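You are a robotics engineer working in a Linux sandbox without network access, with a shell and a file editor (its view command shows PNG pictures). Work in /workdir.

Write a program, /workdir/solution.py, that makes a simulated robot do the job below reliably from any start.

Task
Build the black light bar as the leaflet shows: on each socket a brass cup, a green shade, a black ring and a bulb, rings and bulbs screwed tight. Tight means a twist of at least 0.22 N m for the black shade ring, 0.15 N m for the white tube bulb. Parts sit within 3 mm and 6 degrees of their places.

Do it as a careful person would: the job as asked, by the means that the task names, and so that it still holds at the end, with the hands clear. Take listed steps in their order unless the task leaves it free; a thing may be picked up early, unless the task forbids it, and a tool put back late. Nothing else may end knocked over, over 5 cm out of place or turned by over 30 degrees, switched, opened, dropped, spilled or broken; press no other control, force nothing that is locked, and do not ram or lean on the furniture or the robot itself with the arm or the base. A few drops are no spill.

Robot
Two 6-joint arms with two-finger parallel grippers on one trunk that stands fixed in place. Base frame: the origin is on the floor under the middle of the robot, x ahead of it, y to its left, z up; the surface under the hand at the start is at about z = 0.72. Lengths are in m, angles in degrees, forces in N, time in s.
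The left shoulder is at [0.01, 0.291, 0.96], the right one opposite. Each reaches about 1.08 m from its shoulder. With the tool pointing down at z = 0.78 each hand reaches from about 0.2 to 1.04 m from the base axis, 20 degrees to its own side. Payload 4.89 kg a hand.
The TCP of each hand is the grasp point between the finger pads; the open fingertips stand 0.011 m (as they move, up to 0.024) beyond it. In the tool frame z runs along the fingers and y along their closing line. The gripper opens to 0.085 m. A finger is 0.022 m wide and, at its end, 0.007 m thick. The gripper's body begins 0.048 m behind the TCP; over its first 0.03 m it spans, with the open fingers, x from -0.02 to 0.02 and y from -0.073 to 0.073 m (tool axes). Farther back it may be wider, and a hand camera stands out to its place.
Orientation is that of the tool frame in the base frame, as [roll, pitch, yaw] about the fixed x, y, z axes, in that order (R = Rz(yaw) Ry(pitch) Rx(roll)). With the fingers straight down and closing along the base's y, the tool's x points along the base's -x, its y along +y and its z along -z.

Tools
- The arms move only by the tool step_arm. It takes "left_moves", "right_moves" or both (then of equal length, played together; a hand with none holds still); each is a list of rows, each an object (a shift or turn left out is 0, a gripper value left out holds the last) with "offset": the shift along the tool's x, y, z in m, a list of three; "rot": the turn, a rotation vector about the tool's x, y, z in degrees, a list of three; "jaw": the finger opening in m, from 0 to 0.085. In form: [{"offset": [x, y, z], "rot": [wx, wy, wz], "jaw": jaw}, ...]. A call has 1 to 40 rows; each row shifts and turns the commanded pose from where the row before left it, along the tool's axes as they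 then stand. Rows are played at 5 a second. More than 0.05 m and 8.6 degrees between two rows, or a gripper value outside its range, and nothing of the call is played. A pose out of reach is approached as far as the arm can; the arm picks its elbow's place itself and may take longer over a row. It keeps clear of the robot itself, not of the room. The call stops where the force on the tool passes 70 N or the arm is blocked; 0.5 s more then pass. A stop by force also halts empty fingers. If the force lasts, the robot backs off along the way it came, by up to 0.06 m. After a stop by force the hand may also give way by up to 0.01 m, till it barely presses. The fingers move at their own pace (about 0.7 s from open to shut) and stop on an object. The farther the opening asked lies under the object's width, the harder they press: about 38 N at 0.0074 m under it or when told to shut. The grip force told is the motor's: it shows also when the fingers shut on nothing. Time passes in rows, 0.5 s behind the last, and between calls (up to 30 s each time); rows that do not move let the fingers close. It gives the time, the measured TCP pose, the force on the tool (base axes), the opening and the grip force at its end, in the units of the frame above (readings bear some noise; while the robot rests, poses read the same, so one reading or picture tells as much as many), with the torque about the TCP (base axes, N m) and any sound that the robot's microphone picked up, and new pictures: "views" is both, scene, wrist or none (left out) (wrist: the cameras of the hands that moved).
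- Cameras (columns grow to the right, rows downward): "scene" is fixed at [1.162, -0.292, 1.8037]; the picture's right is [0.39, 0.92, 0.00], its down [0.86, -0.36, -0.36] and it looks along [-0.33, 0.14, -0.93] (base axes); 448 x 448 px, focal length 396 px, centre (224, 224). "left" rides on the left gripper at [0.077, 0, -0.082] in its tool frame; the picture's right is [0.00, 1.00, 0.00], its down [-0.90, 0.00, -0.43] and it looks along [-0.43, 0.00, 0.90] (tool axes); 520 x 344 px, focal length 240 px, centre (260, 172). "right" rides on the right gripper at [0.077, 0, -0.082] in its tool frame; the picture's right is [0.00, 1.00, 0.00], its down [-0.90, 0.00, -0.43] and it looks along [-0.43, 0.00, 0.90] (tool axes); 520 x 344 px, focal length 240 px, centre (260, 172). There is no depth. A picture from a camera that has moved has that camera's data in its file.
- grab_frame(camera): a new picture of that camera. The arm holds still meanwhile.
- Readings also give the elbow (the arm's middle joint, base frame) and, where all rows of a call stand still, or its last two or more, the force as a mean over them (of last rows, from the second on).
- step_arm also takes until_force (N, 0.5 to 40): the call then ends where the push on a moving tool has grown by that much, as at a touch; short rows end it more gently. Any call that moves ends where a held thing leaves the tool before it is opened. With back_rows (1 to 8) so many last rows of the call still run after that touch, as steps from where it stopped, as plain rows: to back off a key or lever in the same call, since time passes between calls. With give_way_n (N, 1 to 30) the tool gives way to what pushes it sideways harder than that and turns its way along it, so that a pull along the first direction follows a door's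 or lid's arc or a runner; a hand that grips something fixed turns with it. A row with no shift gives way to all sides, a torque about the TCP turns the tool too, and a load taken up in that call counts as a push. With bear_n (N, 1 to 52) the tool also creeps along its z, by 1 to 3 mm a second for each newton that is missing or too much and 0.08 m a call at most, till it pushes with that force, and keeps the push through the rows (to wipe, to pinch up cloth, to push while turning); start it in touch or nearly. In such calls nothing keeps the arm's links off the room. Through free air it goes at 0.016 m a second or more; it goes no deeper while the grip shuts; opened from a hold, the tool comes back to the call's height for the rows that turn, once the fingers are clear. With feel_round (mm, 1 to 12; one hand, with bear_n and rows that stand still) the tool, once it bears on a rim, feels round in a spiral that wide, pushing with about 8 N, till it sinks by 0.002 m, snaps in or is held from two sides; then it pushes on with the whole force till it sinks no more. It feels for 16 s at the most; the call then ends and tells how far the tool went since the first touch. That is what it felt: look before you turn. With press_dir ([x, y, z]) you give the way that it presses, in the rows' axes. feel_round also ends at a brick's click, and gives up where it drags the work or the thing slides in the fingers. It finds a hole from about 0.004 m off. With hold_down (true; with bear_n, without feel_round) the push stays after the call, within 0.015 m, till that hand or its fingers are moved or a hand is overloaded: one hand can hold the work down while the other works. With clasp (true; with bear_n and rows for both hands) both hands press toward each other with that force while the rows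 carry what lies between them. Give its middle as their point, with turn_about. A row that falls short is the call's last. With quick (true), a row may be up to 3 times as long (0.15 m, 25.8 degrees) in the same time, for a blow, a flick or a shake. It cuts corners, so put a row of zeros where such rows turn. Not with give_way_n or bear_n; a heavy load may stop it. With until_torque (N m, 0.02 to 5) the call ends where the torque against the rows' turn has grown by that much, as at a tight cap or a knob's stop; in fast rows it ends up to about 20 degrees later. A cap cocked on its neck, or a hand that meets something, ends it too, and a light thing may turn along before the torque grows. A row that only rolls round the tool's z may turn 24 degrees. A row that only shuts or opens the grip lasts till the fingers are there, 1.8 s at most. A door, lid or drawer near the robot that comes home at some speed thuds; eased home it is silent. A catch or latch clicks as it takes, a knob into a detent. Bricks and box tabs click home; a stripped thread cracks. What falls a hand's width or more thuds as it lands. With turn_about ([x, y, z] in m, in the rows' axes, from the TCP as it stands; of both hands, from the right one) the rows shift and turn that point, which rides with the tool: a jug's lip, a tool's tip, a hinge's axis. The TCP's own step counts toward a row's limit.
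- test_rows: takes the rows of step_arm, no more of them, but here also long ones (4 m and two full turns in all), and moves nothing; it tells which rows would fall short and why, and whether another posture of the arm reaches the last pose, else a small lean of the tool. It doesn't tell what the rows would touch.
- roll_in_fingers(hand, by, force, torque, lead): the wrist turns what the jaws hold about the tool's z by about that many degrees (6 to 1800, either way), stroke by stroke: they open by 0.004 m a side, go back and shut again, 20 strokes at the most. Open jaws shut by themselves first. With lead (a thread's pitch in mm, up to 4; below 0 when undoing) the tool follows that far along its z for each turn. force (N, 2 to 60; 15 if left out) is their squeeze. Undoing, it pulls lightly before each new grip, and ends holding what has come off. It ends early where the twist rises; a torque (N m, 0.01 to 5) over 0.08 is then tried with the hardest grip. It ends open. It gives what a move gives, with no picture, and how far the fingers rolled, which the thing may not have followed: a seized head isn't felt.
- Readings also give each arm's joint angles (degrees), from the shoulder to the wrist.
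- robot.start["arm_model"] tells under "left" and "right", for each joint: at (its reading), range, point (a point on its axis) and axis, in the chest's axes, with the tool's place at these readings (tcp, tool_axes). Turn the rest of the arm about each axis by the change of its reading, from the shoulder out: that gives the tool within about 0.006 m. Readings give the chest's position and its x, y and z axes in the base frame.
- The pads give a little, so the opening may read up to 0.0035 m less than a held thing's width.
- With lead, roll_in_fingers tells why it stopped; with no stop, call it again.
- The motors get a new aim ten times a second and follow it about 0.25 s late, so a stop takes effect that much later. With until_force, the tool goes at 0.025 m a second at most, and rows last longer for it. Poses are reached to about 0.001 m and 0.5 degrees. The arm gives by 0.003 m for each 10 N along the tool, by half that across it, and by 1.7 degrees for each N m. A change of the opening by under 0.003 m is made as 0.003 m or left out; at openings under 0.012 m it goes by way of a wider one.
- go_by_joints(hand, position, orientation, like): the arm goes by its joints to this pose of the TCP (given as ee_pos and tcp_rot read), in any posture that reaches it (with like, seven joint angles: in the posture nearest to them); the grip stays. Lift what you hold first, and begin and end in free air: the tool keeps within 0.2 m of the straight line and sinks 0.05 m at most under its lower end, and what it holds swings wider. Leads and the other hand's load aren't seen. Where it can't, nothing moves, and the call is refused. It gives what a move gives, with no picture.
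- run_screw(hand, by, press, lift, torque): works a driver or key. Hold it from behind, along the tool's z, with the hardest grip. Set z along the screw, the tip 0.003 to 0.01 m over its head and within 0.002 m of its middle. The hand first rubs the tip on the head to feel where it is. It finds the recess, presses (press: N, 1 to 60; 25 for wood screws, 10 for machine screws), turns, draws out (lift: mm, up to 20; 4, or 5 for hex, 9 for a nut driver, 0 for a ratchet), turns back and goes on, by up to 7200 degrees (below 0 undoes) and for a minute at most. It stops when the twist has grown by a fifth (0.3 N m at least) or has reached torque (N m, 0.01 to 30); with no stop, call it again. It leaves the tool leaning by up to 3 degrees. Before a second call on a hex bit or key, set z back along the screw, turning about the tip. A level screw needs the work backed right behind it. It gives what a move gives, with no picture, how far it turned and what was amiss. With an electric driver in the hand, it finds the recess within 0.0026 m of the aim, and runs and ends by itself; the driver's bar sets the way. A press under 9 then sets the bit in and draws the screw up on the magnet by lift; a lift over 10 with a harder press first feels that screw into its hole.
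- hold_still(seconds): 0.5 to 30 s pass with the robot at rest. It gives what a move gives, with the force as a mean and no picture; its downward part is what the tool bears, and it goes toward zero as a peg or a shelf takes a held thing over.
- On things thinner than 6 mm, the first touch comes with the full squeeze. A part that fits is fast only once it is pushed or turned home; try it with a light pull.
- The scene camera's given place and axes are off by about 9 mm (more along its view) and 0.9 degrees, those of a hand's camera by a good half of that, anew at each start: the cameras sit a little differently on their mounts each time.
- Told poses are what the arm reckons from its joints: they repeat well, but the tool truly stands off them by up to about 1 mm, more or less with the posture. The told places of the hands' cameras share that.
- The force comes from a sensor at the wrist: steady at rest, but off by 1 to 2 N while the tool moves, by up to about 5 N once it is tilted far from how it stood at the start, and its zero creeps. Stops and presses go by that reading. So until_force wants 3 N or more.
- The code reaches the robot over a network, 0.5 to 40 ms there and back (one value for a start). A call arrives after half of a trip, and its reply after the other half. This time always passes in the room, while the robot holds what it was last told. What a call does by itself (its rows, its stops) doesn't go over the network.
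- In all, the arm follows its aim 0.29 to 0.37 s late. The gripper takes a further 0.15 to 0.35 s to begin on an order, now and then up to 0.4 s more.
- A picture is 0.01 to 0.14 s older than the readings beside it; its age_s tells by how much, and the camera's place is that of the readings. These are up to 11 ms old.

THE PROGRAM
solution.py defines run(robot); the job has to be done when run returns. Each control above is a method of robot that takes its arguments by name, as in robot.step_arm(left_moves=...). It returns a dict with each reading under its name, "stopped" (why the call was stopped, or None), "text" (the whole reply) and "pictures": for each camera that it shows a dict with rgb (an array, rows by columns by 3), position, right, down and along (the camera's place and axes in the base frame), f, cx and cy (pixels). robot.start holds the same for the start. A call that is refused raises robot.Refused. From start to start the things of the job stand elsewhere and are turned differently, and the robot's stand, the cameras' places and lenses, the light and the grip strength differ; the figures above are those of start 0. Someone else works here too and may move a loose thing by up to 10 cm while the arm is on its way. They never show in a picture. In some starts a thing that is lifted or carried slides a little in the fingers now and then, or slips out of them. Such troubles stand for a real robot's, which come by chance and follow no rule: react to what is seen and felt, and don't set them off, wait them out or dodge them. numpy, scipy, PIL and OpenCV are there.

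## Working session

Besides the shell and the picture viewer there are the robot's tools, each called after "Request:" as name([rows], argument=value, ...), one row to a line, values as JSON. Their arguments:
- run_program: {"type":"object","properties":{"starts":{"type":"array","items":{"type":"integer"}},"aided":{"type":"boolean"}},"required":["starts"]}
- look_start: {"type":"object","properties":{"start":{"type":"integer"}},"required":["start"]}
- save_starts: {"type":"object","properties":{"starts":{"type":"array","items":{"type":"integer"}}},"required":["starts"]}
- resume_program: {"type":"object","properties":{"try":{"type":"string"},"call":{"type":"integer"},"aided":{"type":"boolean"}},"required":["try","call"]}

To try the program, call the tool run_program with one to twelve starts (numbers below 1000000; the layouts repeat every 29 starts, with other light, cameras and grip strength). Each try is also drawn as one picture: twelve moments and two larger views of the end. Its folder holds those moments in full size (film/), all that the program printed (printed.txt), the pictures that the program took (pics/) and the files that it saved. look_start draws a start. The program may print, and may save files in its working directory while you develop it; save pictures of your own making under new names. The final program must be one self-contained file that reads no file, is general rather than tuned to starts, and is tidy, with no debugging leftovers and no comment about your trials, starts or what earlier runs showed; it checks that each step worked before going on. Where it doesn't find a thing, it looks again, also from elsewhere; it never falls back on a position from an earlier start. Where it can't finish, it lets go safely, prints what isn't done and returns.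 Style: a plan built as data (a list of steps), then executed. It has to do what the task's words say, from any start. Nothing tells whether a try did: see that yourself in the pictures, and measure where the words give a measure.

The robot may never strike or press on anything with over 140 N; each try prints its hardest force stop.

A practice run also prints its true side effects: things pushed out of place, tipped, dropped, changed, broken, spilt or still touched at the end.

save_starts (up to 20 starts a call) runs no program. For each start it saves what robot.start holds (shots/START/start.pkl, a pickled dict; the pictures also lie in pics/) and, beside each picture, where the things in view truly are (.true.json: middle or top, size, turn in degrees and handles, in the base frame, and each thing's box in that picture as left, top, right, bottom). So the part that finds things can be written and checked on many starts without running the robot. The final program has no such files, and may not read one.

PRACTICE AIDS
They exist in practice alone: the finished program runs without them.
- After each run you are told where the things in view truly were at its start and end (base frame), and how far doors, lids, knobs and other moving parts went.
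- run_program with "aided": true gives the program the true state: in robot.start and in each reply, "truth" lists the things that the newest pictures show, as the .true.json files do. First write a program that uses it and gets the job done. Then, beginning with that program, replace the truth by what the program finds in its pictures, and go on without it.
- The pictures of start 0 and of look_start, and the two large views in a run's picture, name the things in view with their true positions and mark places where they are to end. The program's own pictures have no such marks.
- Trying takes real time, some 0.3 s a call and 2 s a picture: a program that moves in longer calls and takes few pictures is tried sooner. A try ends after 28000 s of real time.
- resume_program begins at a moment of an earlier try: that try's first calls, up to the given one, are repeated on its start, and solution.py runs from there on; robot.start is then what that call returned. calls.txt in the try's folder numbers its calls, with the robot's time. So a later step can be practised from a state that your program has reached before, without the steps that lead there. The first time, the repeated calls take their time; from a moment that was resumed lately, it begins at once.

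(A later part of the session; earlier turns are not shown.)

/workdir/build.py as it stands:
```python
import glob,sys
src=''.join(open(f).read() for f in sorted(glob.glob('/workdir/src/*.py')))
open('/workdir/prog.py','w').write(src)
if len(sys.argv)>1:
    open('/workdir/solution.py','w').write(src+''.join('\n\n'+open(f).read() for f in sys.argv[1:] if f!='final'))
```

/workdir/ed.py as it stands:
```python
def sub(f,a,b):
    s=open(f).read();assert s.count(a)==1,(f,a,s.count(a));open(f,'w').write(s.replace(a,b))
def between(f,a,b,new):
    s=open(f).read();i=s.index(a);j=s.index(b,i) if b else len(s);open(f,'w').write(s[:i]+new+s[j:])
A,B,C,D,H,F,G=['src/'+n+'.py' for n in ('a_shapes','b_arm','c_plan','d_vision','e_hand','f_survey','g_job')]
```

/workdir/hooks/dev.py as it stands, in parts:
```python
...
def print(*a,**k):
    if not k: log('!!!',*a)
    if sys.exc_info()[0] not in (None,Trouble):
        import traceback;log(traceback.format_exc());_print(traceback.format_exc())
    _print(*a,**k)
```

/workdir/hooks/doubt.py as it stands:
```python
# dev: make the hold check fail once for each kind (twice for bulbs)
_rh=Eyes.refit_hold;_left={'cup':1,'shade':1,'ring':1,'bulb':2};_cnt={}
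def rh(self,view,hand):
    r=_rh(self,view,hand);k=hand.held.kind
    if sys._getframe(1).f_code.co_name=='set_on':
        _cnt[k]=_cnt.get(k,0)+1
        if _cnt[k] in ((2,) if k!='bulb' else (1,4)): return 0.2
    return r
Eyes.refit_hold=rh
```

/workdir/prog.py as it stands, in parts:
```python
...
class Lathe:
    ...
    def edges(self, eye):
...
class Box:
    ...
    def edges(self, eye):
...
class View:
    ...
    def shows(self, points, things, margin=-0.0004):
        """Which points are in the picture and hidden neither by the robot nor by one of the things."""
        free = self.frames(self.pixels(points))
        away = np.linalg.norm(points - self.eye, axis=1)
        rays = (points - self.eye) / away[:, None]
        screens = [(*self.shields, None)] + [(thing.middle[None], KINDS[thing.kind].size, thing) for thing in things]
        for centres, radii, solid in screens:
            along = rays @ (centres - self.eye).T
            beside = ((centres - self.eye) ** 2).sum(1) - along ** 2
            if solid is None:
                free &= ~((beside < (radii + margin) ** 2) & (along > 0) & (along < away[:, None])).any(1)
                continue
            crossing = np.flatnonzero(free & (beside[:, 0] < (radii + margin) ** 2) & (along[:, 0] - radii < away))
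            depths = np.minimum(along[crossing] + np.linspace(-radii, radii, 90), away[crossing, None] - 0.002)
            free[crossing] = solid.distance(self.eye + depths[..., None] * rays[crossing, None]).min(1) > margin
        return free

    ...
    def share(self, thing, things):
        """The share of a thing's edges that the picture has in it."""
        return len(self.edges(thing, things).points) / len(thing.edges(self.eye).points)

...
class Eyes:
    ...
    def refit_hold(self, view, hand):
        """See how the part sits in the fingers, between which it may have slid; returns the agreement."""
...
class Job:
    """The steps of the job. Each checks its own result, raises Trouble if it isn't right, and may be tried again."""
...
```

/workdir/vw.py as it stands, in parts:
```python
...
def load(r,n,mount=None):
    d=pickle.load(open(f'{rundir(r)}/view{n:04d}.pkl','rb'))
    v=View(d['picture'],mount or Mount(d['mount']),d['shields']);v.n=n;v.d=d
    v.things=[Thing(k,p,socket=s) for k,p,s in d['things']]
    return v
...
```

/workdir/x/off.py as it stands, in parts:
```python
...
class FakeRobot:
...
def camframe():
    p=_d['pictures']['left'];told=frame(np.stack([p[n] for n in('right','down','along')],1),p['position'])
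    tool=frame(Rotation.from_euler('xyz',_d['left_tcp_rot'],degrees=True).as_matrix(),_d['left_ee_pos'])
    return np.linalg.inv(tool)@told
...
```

View /workdir/v/a.png

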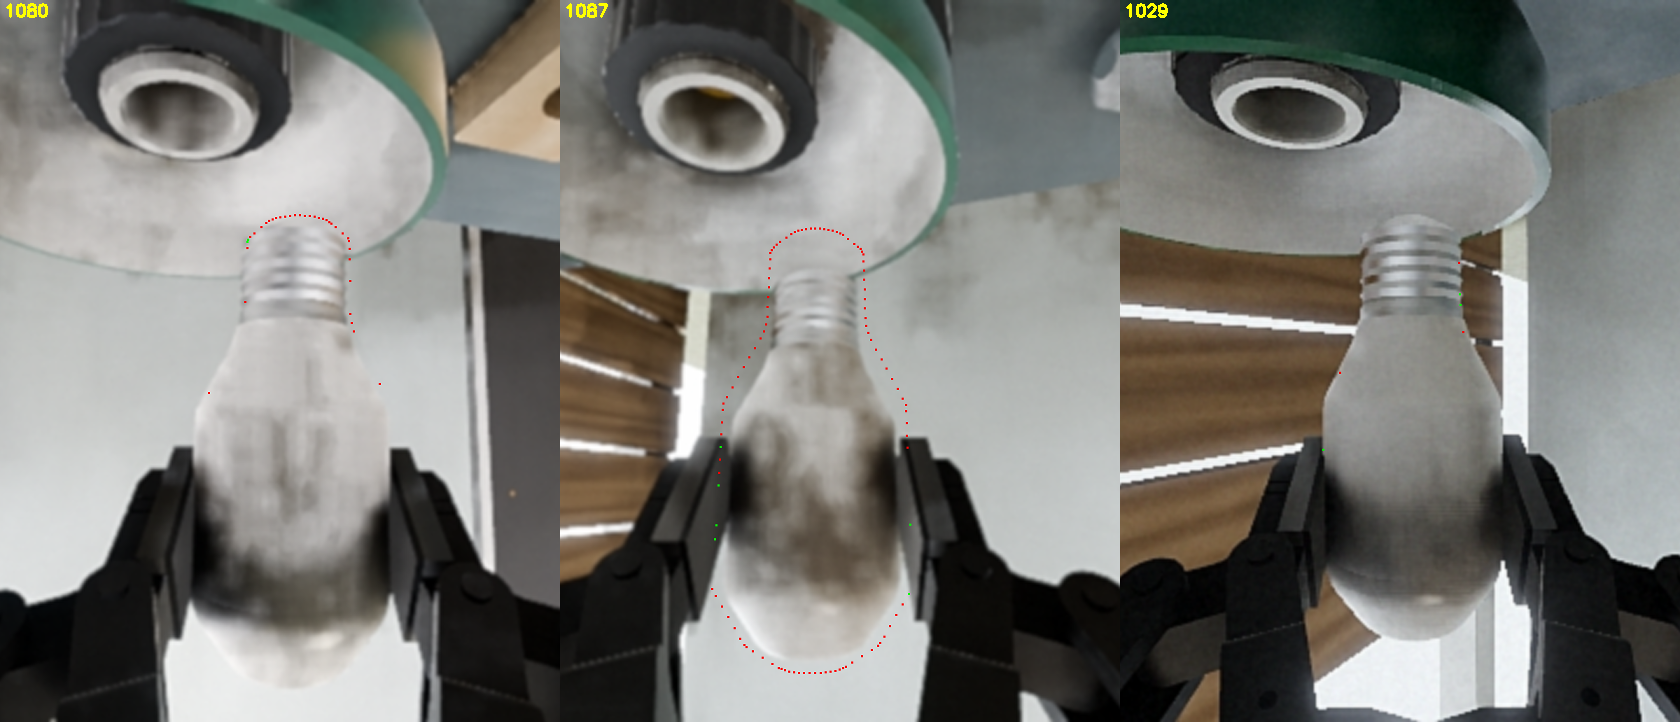

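```bash
cd /workdir; cat > x/g2.py <<'EOF'
from off import *
for r,n in(('51_1080',314),('51_1087',313),('44_1029',259)):
    v=load(r,n);h=[h for h in v.d['hands'] if h[3] is not None and h[3] is not False][0];b=v.things[h[3]]
    P=b.edges(v.eye).points
    print(r,'share',round(v.share(b,v.things),2),[(t.kind,round(v.shows(P,[t]).mean(),2)) for t in v.things if v.shows(P,[t]).mean()<.9*v.shows(P,[]).mean()])
    job=Job(FakeRobot());job.room.things=v.things;H=job.hands[0 if h[0]=='left' else 1];H.held=b
    job.rig.readings[h[0]+'_ee_pos']=h[1][:3,3];job.rig.readings[h[0]+'_tcp_rot']=Rotation.from_matrix(h[1][:3,:3]).as_euler('xyz',degrees=True)
    m=b.middle;print('   hold',job.eyes.refit_hold(v,H),(b.middle-m)@h[1][:3,:3]*1000)
EOF
OMP_NUM_THREADS=1 python3 x/g2.py
python3 - <<'EOF'
from ed import *
sub(D,"depths = np.minimum(along[crossing] + np.linspace(-radii, radii, 90), away[crossing, None] - 0.002)","depths = np.clip(along[crossing] + np.linspace(-radii, radii, 90), 0, away[crossing, None] - 0.002)")
EOF
python3 build.py hooks/dev.py hooks/doubt.py; echo fixed; OMP_NUM_THREADS=1 python3 x/g2.py
```

```text
51_1080 share 0.29 [('leaflet', np.float64(0.29))]
   hold 0.3866074997142114 [-1.2214 -0.2154  1.6338]
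51_1087 share 0.88 []
   hold 0.5051989123295457 [-12.3417  -1.0842  10.6565]
44_1029 share 0.05 [('leaflet', np.float64(0.05))]
   hold 0.30349038883232793 [0. 0. 0.]
fixed
51_1080 share 0.89 []
   hold 0.4689370642365028 [-1.7588 -0.8995  0.639 ]
51_1087 share 0.88 []
   hold 0.5051989123295457 [-12.3417  -1.0842  10.6565]
44_1029 share 0.9 []
   hold 0.8542067270354424 [ 2.1575  0.1641 -0.4058]
```

Request:
run_program(starts=[406,412,416,419,425,428], aided=true)

```text
start 406: the program ran to its end; ended at 2360 s after 574 calls; force stops 0; side effects: none; picture: runs/052_start406/film.png
truly, at the start (base frame, m): brass socket cup middle [0.673, -0.494, 0.733], turned 115.0 degrees; green enamel shade middle [0.749, -0.262, 0.742], turned 91.0 degrees; brass socket cup middle [0.813, -0.388, 0.733], turned 60.0 degrees; green enamel shade middle [0.767, -0.106, 0.742], turned 93.0 degrees; brass socket cup middle [0.952, -0.549, 0.733], turned -45.0 degrees; green enamel shade middle [0.752, 0.042, 0.742], turned 89.0 degrees; black shade ring middle [0.806, -0.475, 0.728], turned -180.0 degrees; white tube bulb middle [0.763, 0.265, 0.742], turned 69.0 degrees; black shade ring middle [0.725, -0.391, 0.728], turned -107.0 degrees; white tube bulb middle [1.011, -0.039, 0.742], turned -67.0 degrees; black shade ring middle [0.978, -0.413, 0.728], turned -145.0 degrees; white tube bulb middle [0.976, 0.317, 0.742], turned -59.0 degrees; leaflet middle [0.546, -0.062, 0.853], turned 82.0 degrees; bulb block middle [0.83, 0.19, 0.732], turned 90.0 degrees
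truly, at the end (base frame, m): green enamel shade middle [0.899, -0.11, 0.793], turned 130.0 degrees; brass socket cup middle [0.898, -0.26, 0.758], turned 66.0 degrees; green enamel shade middle [0.901, 0.04, 0.793], turned 145.0 degrees; green enamel shade middle [0.898, -0.258, 0.793], turned 66.0 degrees; black shade ring middle [0.899, -0.11, 0.782], turned -127.0 degrees; white tube bulb middle [0.898, -0.26, 0.824], turned 163.0 degrees; black shade ring middle [0.898, -0.26, 0.782], turned -122.0 degrees; white tube bulb middle [0.899, -0.11, 0.824], turned -148.0 degrees; black shade ring middle [0.901, 0.04, 0.782], turned -143.0 degrees; white tube bulb middle [0.901, 0.04, 0.824], turned 109.0 degrees
Trouble with 'put on the second cup': the cup slipped out of the right hand.
Trouble with 'put on the second cup': the cup isn't seen in the fingers as it was taken.
Trouble with 'put on the second cup': the cup slipped out of the right hand.
Trouble with 'put on the second shade': the shade isn't seen in the fingers as it was taken.
Trouble with 'put on the second ring': the ring isn't seen in the fingers as it was taken.
Trouble with 'put on the first bulb': the bulb isn't seen in the fingers as it was taken.
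Trouble with 'put on the third bulb': the bulb isn't seen in the fingers as it was taken.
The light bar is built.

start 412: the program ran to its end; ended at 2161 s after 505 calls; force stops 0; side effects: none; picture: runs/052_start412/film.png
truly, at the start (base frame, m): brass socket cup middle [0.579, 0.45, 0.733], turned -20.0 degrees; green enamel shade middle [0.66, 0.272, 0.742], turned -90.0 degrees; brass socket cup middle [0.45, 0.407, 0.733], turned -23.0 degrees; green enamel shade middle [0.691, 0.128, 0.742], turned -89.0 degrees; brass socket cup middle [0.414, 0.529, 0.733], turned 177.0 degrees; green enamel shade middle [0.657, -0.031, 0.742], turned -163.0 degrees; black shade ring middle [0.581, 0.542, 0.728], turned 57.0 degrees; white tube bulb middle [0.398, 0.025, 0.742], turned 63.0 degrees; black shade ring middle [0.812, 0.357, 0.728], turned 88.0 degrees; white tube bulb middle [0.505, -0.3, 0.742], turned 113.0 degrees; black shade ring middle [0.78, 0.445, 0.728], turned -100.0 degrees; white tube bulb middle [0.395, -0.098, 0.742], turned 8.0 degrees; bulb block middle [0.57, -0.19, 0.732], turned -90.0 degrees; leaflet middle [0.87, 0.043, 0.853], turned -90.0 degrees; black light bar middle [0.5, 0.11, 0.757], turned -90.0 degrees
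truly, at the end (base frame, m): brass socket cup middle [0.498, 0.11, 0.758], turned -104.0 degrees; green enamel shade middle [0.498, -0.04, 0.793], turned -123.0 degrees; brass socket cup middle [0.497, 0.26, 0.758], turned -44.0 degrees; green enamel shade middle [0.497, 0.26, 0.793], turned -74.0 degrees; brass socket cup middle [0.498, -0.039, 0.758], turned 53.0 degrees; green enamel shade middle [0.498, 0.109, 0.793], turned -134.0 degrees; black shade ring middle [0.498, -0.04, 0.782], turned -60.0 degrees; white tube bulb middle [0.498, 0.26, 0.824], turned -29.0 degrees; white tube bulb middle [0.498, 0.11, 0.824], turned 164.0 degrees; white tube bulb middle [0.498, -0.04, 0.824], turned 8.0 degrees; short notched divider middle [0.485, -0.435, 0.748], turned -90.0 degrees; short notched divider middle [0.485, -0.475, 0.748], turned -90.0 degrees; long plain divider middle [0.485, -0.515, 0.748], turned -90.0 degrees; long notched divider middle [0.485, -0.555, 0.748], turned -90.0 degrees; divider rack middle [0.485, -0.515, 0.73], turned -90.0 degrees; long plain divider middle [0.485, -0.595, 0.748], turned -90.0 degrees
Trouble with 'put on the second cup': the cup isn't seen in the fingers as it was taken.
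Trouble with 'put on the second shade': the shade isn't seen in the fingers as it was taken.
Trouble with 'put on the second ring': the ring isn't seen in the fingers as it was taken.
Trouble with 'put on the first bulb': the bulb isn't seen in the fingers as it was taken.
Trouble with 'put on the second bulb': the bulb isn't seen in the fingers as it was taken.
The light bar is built.

start 416: the program ran to its end; ended at 2328 s after 590 calls; force stops 0; side effects: none; picture: runs/052_start416/film.png
truly, at the start (base frame, m): brass socket cup middle [0.727, -0.386, 0.733], turned 133.0 degrees; green enamel shade middle [0.739, -0.268, 0.742], turned 90.0 degrees; brass socket cup middle [0.972, -0.542, 0.733], turned 87.0 degrees; green enamel shade middle [0.713, -0.122, 0.742], turned 88.0 degrees; brass socket cup middle [0.815, -0.526, 0.733], turned -26.0 degrees; green enamel shade middle [0.76, 0.049, 0.742], turned 103.0 degrees; black shade ring middle [0.562, -0.49, 0.728], turned 23.0 degrees; white tube bulb middle [0.932, 0.274, 0.742], turned 98.0 degrees; black shade ring middle [0.951, -0.394, 0.728], turned 101.0 degrees; white tube bulb middle [1.007, 0.033, 0.742], turned -171.0 degrees; black shade ring middle [1.005, -0.11, 0.728], turned -62.0 degrees; white tube bulb middle [0.704, 0.245, 0.742], turned -103.0 degrees; leaflet middle [0.519, -0.107, 0.853], turned 90.0 degrees; bulb block middle [0.83, 0.19, 0.732], turned 90.0 degrees; black light bar middle [0.9, -0.11, 0.757], turned 90.0 degrees
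truly, at the end (base frame, m): brass socket cup middle [0.895, -0.26, 0.758], turned 179.0 degrees; green enamel shade middle [0.9, -0.11, 0.793], turned 120.0 degrees; green enamel shade middle [0.896, -0.259, 0.793], turned 84.0 degrees; green enamel shade middle [0.903, 0.039, 0.793], turned 131.0 degrees; black shade ring middle [0.899, -0.11, 0.782], turned 89.0 degrees; white tube bulb middle [0.897, -0.26, 0.823], turned -178.0 degrees; black shade ring middle [0.902, 0.04, 0.782], turned 60.0 degrees; white tube bulb middle [0.899, -0.11, 0.824], turned -163.0 degrees; black shade ring middle [0.897, -0.26, 0.782], turned -128.0 degrees; white tube bulb middle [0.902, 0.04, 0.824], turned 175.0 degrees
Trouble with 'put on the second cup': the cup isn't seen in the fingers as it was taken.
Trouble with 'put on the second shade': the shade isn't seen in the fingers as it was taken.
Trouble with 'put on the second ring': the ring isn't seen in the fingers as it was taken.
Trouble with 'put on the third ring': the fingers found 40 mm where the ring should be.
Trouble with 'put on the first bulb': the bulb isn't seen in the fingers as it was taken.
Trouble with 'put on the second bulb': the bulb isn't seen in the fingers as it was taken.
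The light bar is built.

start 419: the program ran to its end; ended at 2128 s after 513 calls; force stops 0; side effects: none; picture: runs/052_start419/film.png
truly, at the start (base frame, m): brass socket cup middle [0.749, -0.609, 0.733], turned 81.0 degrees; green enamel shade middle [0.681, -0.377, 0.742], turned 16.0 degrees; brass socket cup middle [0.956, -0.601, 0.733], turned 172.0 degrees; green enamel shade middle [0.696, -0.206, 0.742], turned -10.0 degrees; brass socket cup middle [0.961, -0.503, 0.733], turned -115.0 degrees; green enamel shade middle [0.703, -0.049, 0.742], turned 87.0 degrees; black shade ring middle [0.664, -0.573, 0.728], turned 99.0 degrees; white tube bulb middle [0.924, 0.194, 0.742], turned 170.0 degrees; black shade ring middle [0.844, -0.492, 0.728], turned -21.0 degrees; white tube bulb middle [0.525, 0.104, 0.742], turned -153.0 degrees; black shade ring middle [0.861, -0.581, 0.728], turned 92.0 degrees; white tube bulb middle [0.794, 0.181, 0.742], turned -56.0 degrees; leaflet middle [0.479, -0.237, 0.853], turned 90.0 degrees; bulb block middle [0.78, 0.09, 0.732], turned 90.0 degrees
truly, at the end (base frame, m): brass socket cup middle [0.846, -0.361, 0.758], turned -178.0 degrees; green enamel shade middle [0.847, -0.21, 0.793], turned 59.0 degrees; green enamel shade middle [0.848, -0.36, 0.793], turned -15.0 degrees; green enamel shade middle [0.848, -0.059, 0.793], turned 84.0 degrees; black shade ring middle [0.848, -0.36, 0.782], turned 149.0 degrees; white tube bulb middle [0.848, -0.36, 0.824], turned 164.0 degrees; black shade ring middle [0.848, -0.06, 0.782], turned -87.0 degrees; white tube bulb middle [0.848, -0.21, 0.824], turned -177.0 degrees; black shade ring middle [0.848, -0.21, 0.782],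 turned 129.0 degrees; white tube bulb middle [0.848, -0.06, 0.824], turned -170.0 degrees; leaflet middle [0.479, -0.237, 0.853], turned 90.0 degrees; walnut cup peg middle [0.666, 0.415, 0.759], turned 90.0 degrees; walnut cup peg middle [0.666, 0.36, 0.759], turned 90.0 degrees
Trouble with 'put on the second cup': the cup isn't seen in the fingers as it was taken.
Trouble with 'put on the second shade': the shade isn't seen in the fingers as it was taken.
Trouble with 'put on the second ring': the ring isn't seen in the fingers as it was taken.
Trouble with 'put on the first bulb': the bulb isn't seen in the fingers as it was taken.
Trouble with 'put on the first bulb': the bulb isn't seen in the fingers as it was taken.
The light bar is built.

start 425: the program ran to its end; ended at 2211 s after 550 calls; force stops 0; side effects: none; picture: runs/052_start425/film.png
truly, at the start (base frame, m): brass socket cup middle [0.683, 0.441, 0.733], turned -144.0 degrees; green enamel shade middle [0.655, 0.271, 0.742], turned -95.0 degrees; brass socket cup middle [0.563, 0.419, 0.733], turned 75.0 degrees; green enamel shade middle [0.661, 0.104, 0.742], turned -89.0 degrees; brass socket cup middle [0.385, 0.194, 0.733], turned 35.0 degrees; green enamel shade middle [0.646, -0.069, 0.742], turned -89.0 degrees; black shade ring middle [0.511, 0.518, 0.728], turned 63.0 degrees; white tube bulb middle [0.785, -0.242, 0.742], turned -111.0 degrees; black shade ring middle [0.385, 0.322, 0.728], turned 41.0 degrees; white tube bulb middle [0.605, -0.317, 0.742], turned 26.0 degrees; black shade ring middle [0.844, 0.505, 0.728], turned -53.0 degrees; white tube bulb middle [0.44, -0.29, 0.742], turned -148.0 degrees; bulb block middle [0.57, -0.19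, 0.732], turned -90.0 degrees; black light bar middle [0.5, 0.11, 0.757], turned -90.0 degrees; leaflet middle [0.847, 0.141, 0.853], turned -91.0 degrees; walnut cup peg middle [0.636, -0.46, 0.759], turned -90.0 degrees
truly, at the end (base frame, m): brass socket cup middle [0.497, -0.039, 0.758], turned 145.0 degrees; green enamel shade middle [0.497, -0.04, 0.793], turned -131.0 degrees; green enamel shade middle [0.498, 0.26, 0.793], turned -78.0 degrees; green enamel shade middle [0.498, 0.11, 0.793], turned -89.0 degrees; black shade ring middle [0.498, -0.04, 0.782], turned -124.0 degrees; white tube bulb middle [0.498, 0.26, 0.823], turned -26.0 degrees; black shade ring middle [0.498, 0.26, 0.782], turned 17.0 degrees; white tube bulb middle [0.498, 0.11, 0.824], turned -46.0 degrees; black shade ring middle [0.498, 0.11, 0.782], turned 13.0 degrees; white tube bulb middle [0.498, -0.04, 0.824], turned -93.0 degrees; short notched divider middle [0.485, -0.435, 0.748], turned -90.0 degrees; short notched divider middle [0.485, -0.475, 0.748], turned -90.0 degrees; long plain divider middle [0.485, -0.515, 0.748], turned -90.0 degrees; long notched divider middle [0.485, -0.555, 0.748], turned -90.0 degrees; divider rack middle [0.485, -0.515, 0.73], turned -90.0 degrees; long plain divider middle [0.485, -0.595, 0.748], turned -90.0 degrees
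Trouble with 'put on the second cup': the cup isn't seen in the fingers as it was taken.
Trouble with 'put on the third cup': the fingers found 40 mm where the cup should be.
Trouble with 'put on the second shade': the shade isn't seen in the fingers as it was taken.
Trouble with 'put on the second ring': the ring isn't seen in the fingers as it was taken.
Trouble with 'put on the first bulb': the bulb isn't seen in the fingers as it was taken.
Trouble with 'put on the first bulb': the bulb isn't seen in the fingers as it was taken.
The light bar is built.

start 428: the program ran to its end; ended at 2233 s after 536 calls; force stops 0; side effects: none; picture: runs/052_start428/film.png
truly, at the start (base frame, m): brass socket cup middle [0.633, -0.495, 0.733], turned -80.0 degrees; green enamel shade middle [0.745, -0.363, 0.742], turned 103.0 degrees; brass socket cup middle [1.007, -0.387, 0.733], turned -93.0 degrees; green enamel shade middle [0.708, -0.202, 0.742], turned 91.0 degrees; brass socket cup middle [0.979, -0.494, 0.733], turned -27.0 degrees; green enamel shade middle [0.707, -0.023, 0.742], turned -90.0 degrees; black shade ring middle [0.751, -0.537, 0.728], turned 0.0 degrees; white tube bulb middle [0.877, 0.216, 0.742], turned 120.0 degrees; black shade ring middle [0.864, -0.486, 0.728], turned -4.0 degrees; white tube bulb middle [0.687, 0.188, 0.742], turned -113.0 degrees; black shade ring middle [1.005, -0.656, 0.728], turned -117.0 degrees; white tube bulb middle [0.999, -0.197, 0.742], turned 28.0 degrees; leaflet middle [0.524, -0.215, 0.853], turned 92.0 degrees; bulb block middle [0.83, 0.09, 0.732], turned 90.0 degrees; walnut cup peg middle [0.716, 0.36, 0.759], turned 90.0 degrees
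truly, at the end (base frame, m): brass socket cup middle [0.896, -0.36, 0.758], turned -79.0 degrees; green enamel shade middle [0.896, -0.061, 0.793], turned 85.0 degrees; green enamel shade middle [0.895, -0.211, 0.793], turned 94.0 degrees; brass socket cup middle [0.895, -0.21, 0.758], turned -37.0 degrees; green enamel shade middle [0.895, -0.36, 0.793], turned -133.0 degrees; black shade ring middle [0.896, -0.211, 0.782], turned 5.0 degrees; white tube bulb middle [0.896, -0.361, 0.823], turned -180.0 degrees; black shade ring middle [0.896, -0.361, 0.782], turned -41.0 degrees; white tube bulb middle [0.896, -0.211, 0.824], turned 113.0 degrees; black shade ring middle [0.896, -0.061, 0.782], turned -75.0 degrees; white tube bulb middle [0.896, -0.061, 0.824], turned 131.0 degrees; leaflet middle [0.52, -0.216, 0.853], turned 91.0 degrees; leaflet middle [0.541, 0.73, 0.853], turned 90.0 degrees
Trouble with 'put on the second cup': the cup isn't seen in the fingers as it was taken.
Trouble with 'put on the second shade': the shade isn't seen in the fingers as it was taken.
Trouble with 'put on the second ring': the ring isn't seen in the fingers as it was taken.
Trouble with 'put on the first bulb': the bulb isn't seen in the fingers as it was taken.
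Trouble with 'put on the third bulb': the bulb isn't seen in the fingers as it was taken.
The light bar is built.
```

```bash
cd /workdir && ls && cp -r src src_v9 && python3 build.py final && wc solution.py && awk 'length>120' solution.py | wc -l && grep -n -i -E "dev|hook|truth|trial|start [0-9]|debug|open\(|pickle|\.save|imwrite" solution.py | head -30; python3 -m pyflakes solution.py 2>&1 | head
```

```text
ba0.py
build.py
data
dims.py
ds.py
ed.py
final_v7.py
geo.py
hooks
landed.py
log.txt
look.pkl
look.py
look0.pkl
look1.pkl
look2.py
m2.py
m3.py
m_left.npy
m_right.npy
marg.py
mc.py
mc1.txt
mc2.txt
mc3.py
mc3a.txt
mc3b.txt
mont.py
o1.txt
o2.txt
old
pics
plot.py
prof.py
prog.py
replay.py
rings.pkl
rings2.pkl
runs
shots
solution.py
src
src_v1
src_v2
src_v3
src_v4
src_v5
src_v6
src_v7
src_v8
st.py
start0
summ.py
t1.py
t2.py
t3.py
t35.py
t4.py
t46.py
t5.py
t5b.py
t6.py
t7.py
t8.py
t9.py
tab.py
task.py
task2.py
task3.py
tbar.py
tflip.py
thold.py
thold2.py
tp
tp28.py
tplan.py
tring.py
tring2.py
trt.py
tsv.py
ua.py
v
vw.py
world.py
x
  2177  13436 111216 solution.py
0
python3.13: No module named pyflakes
```

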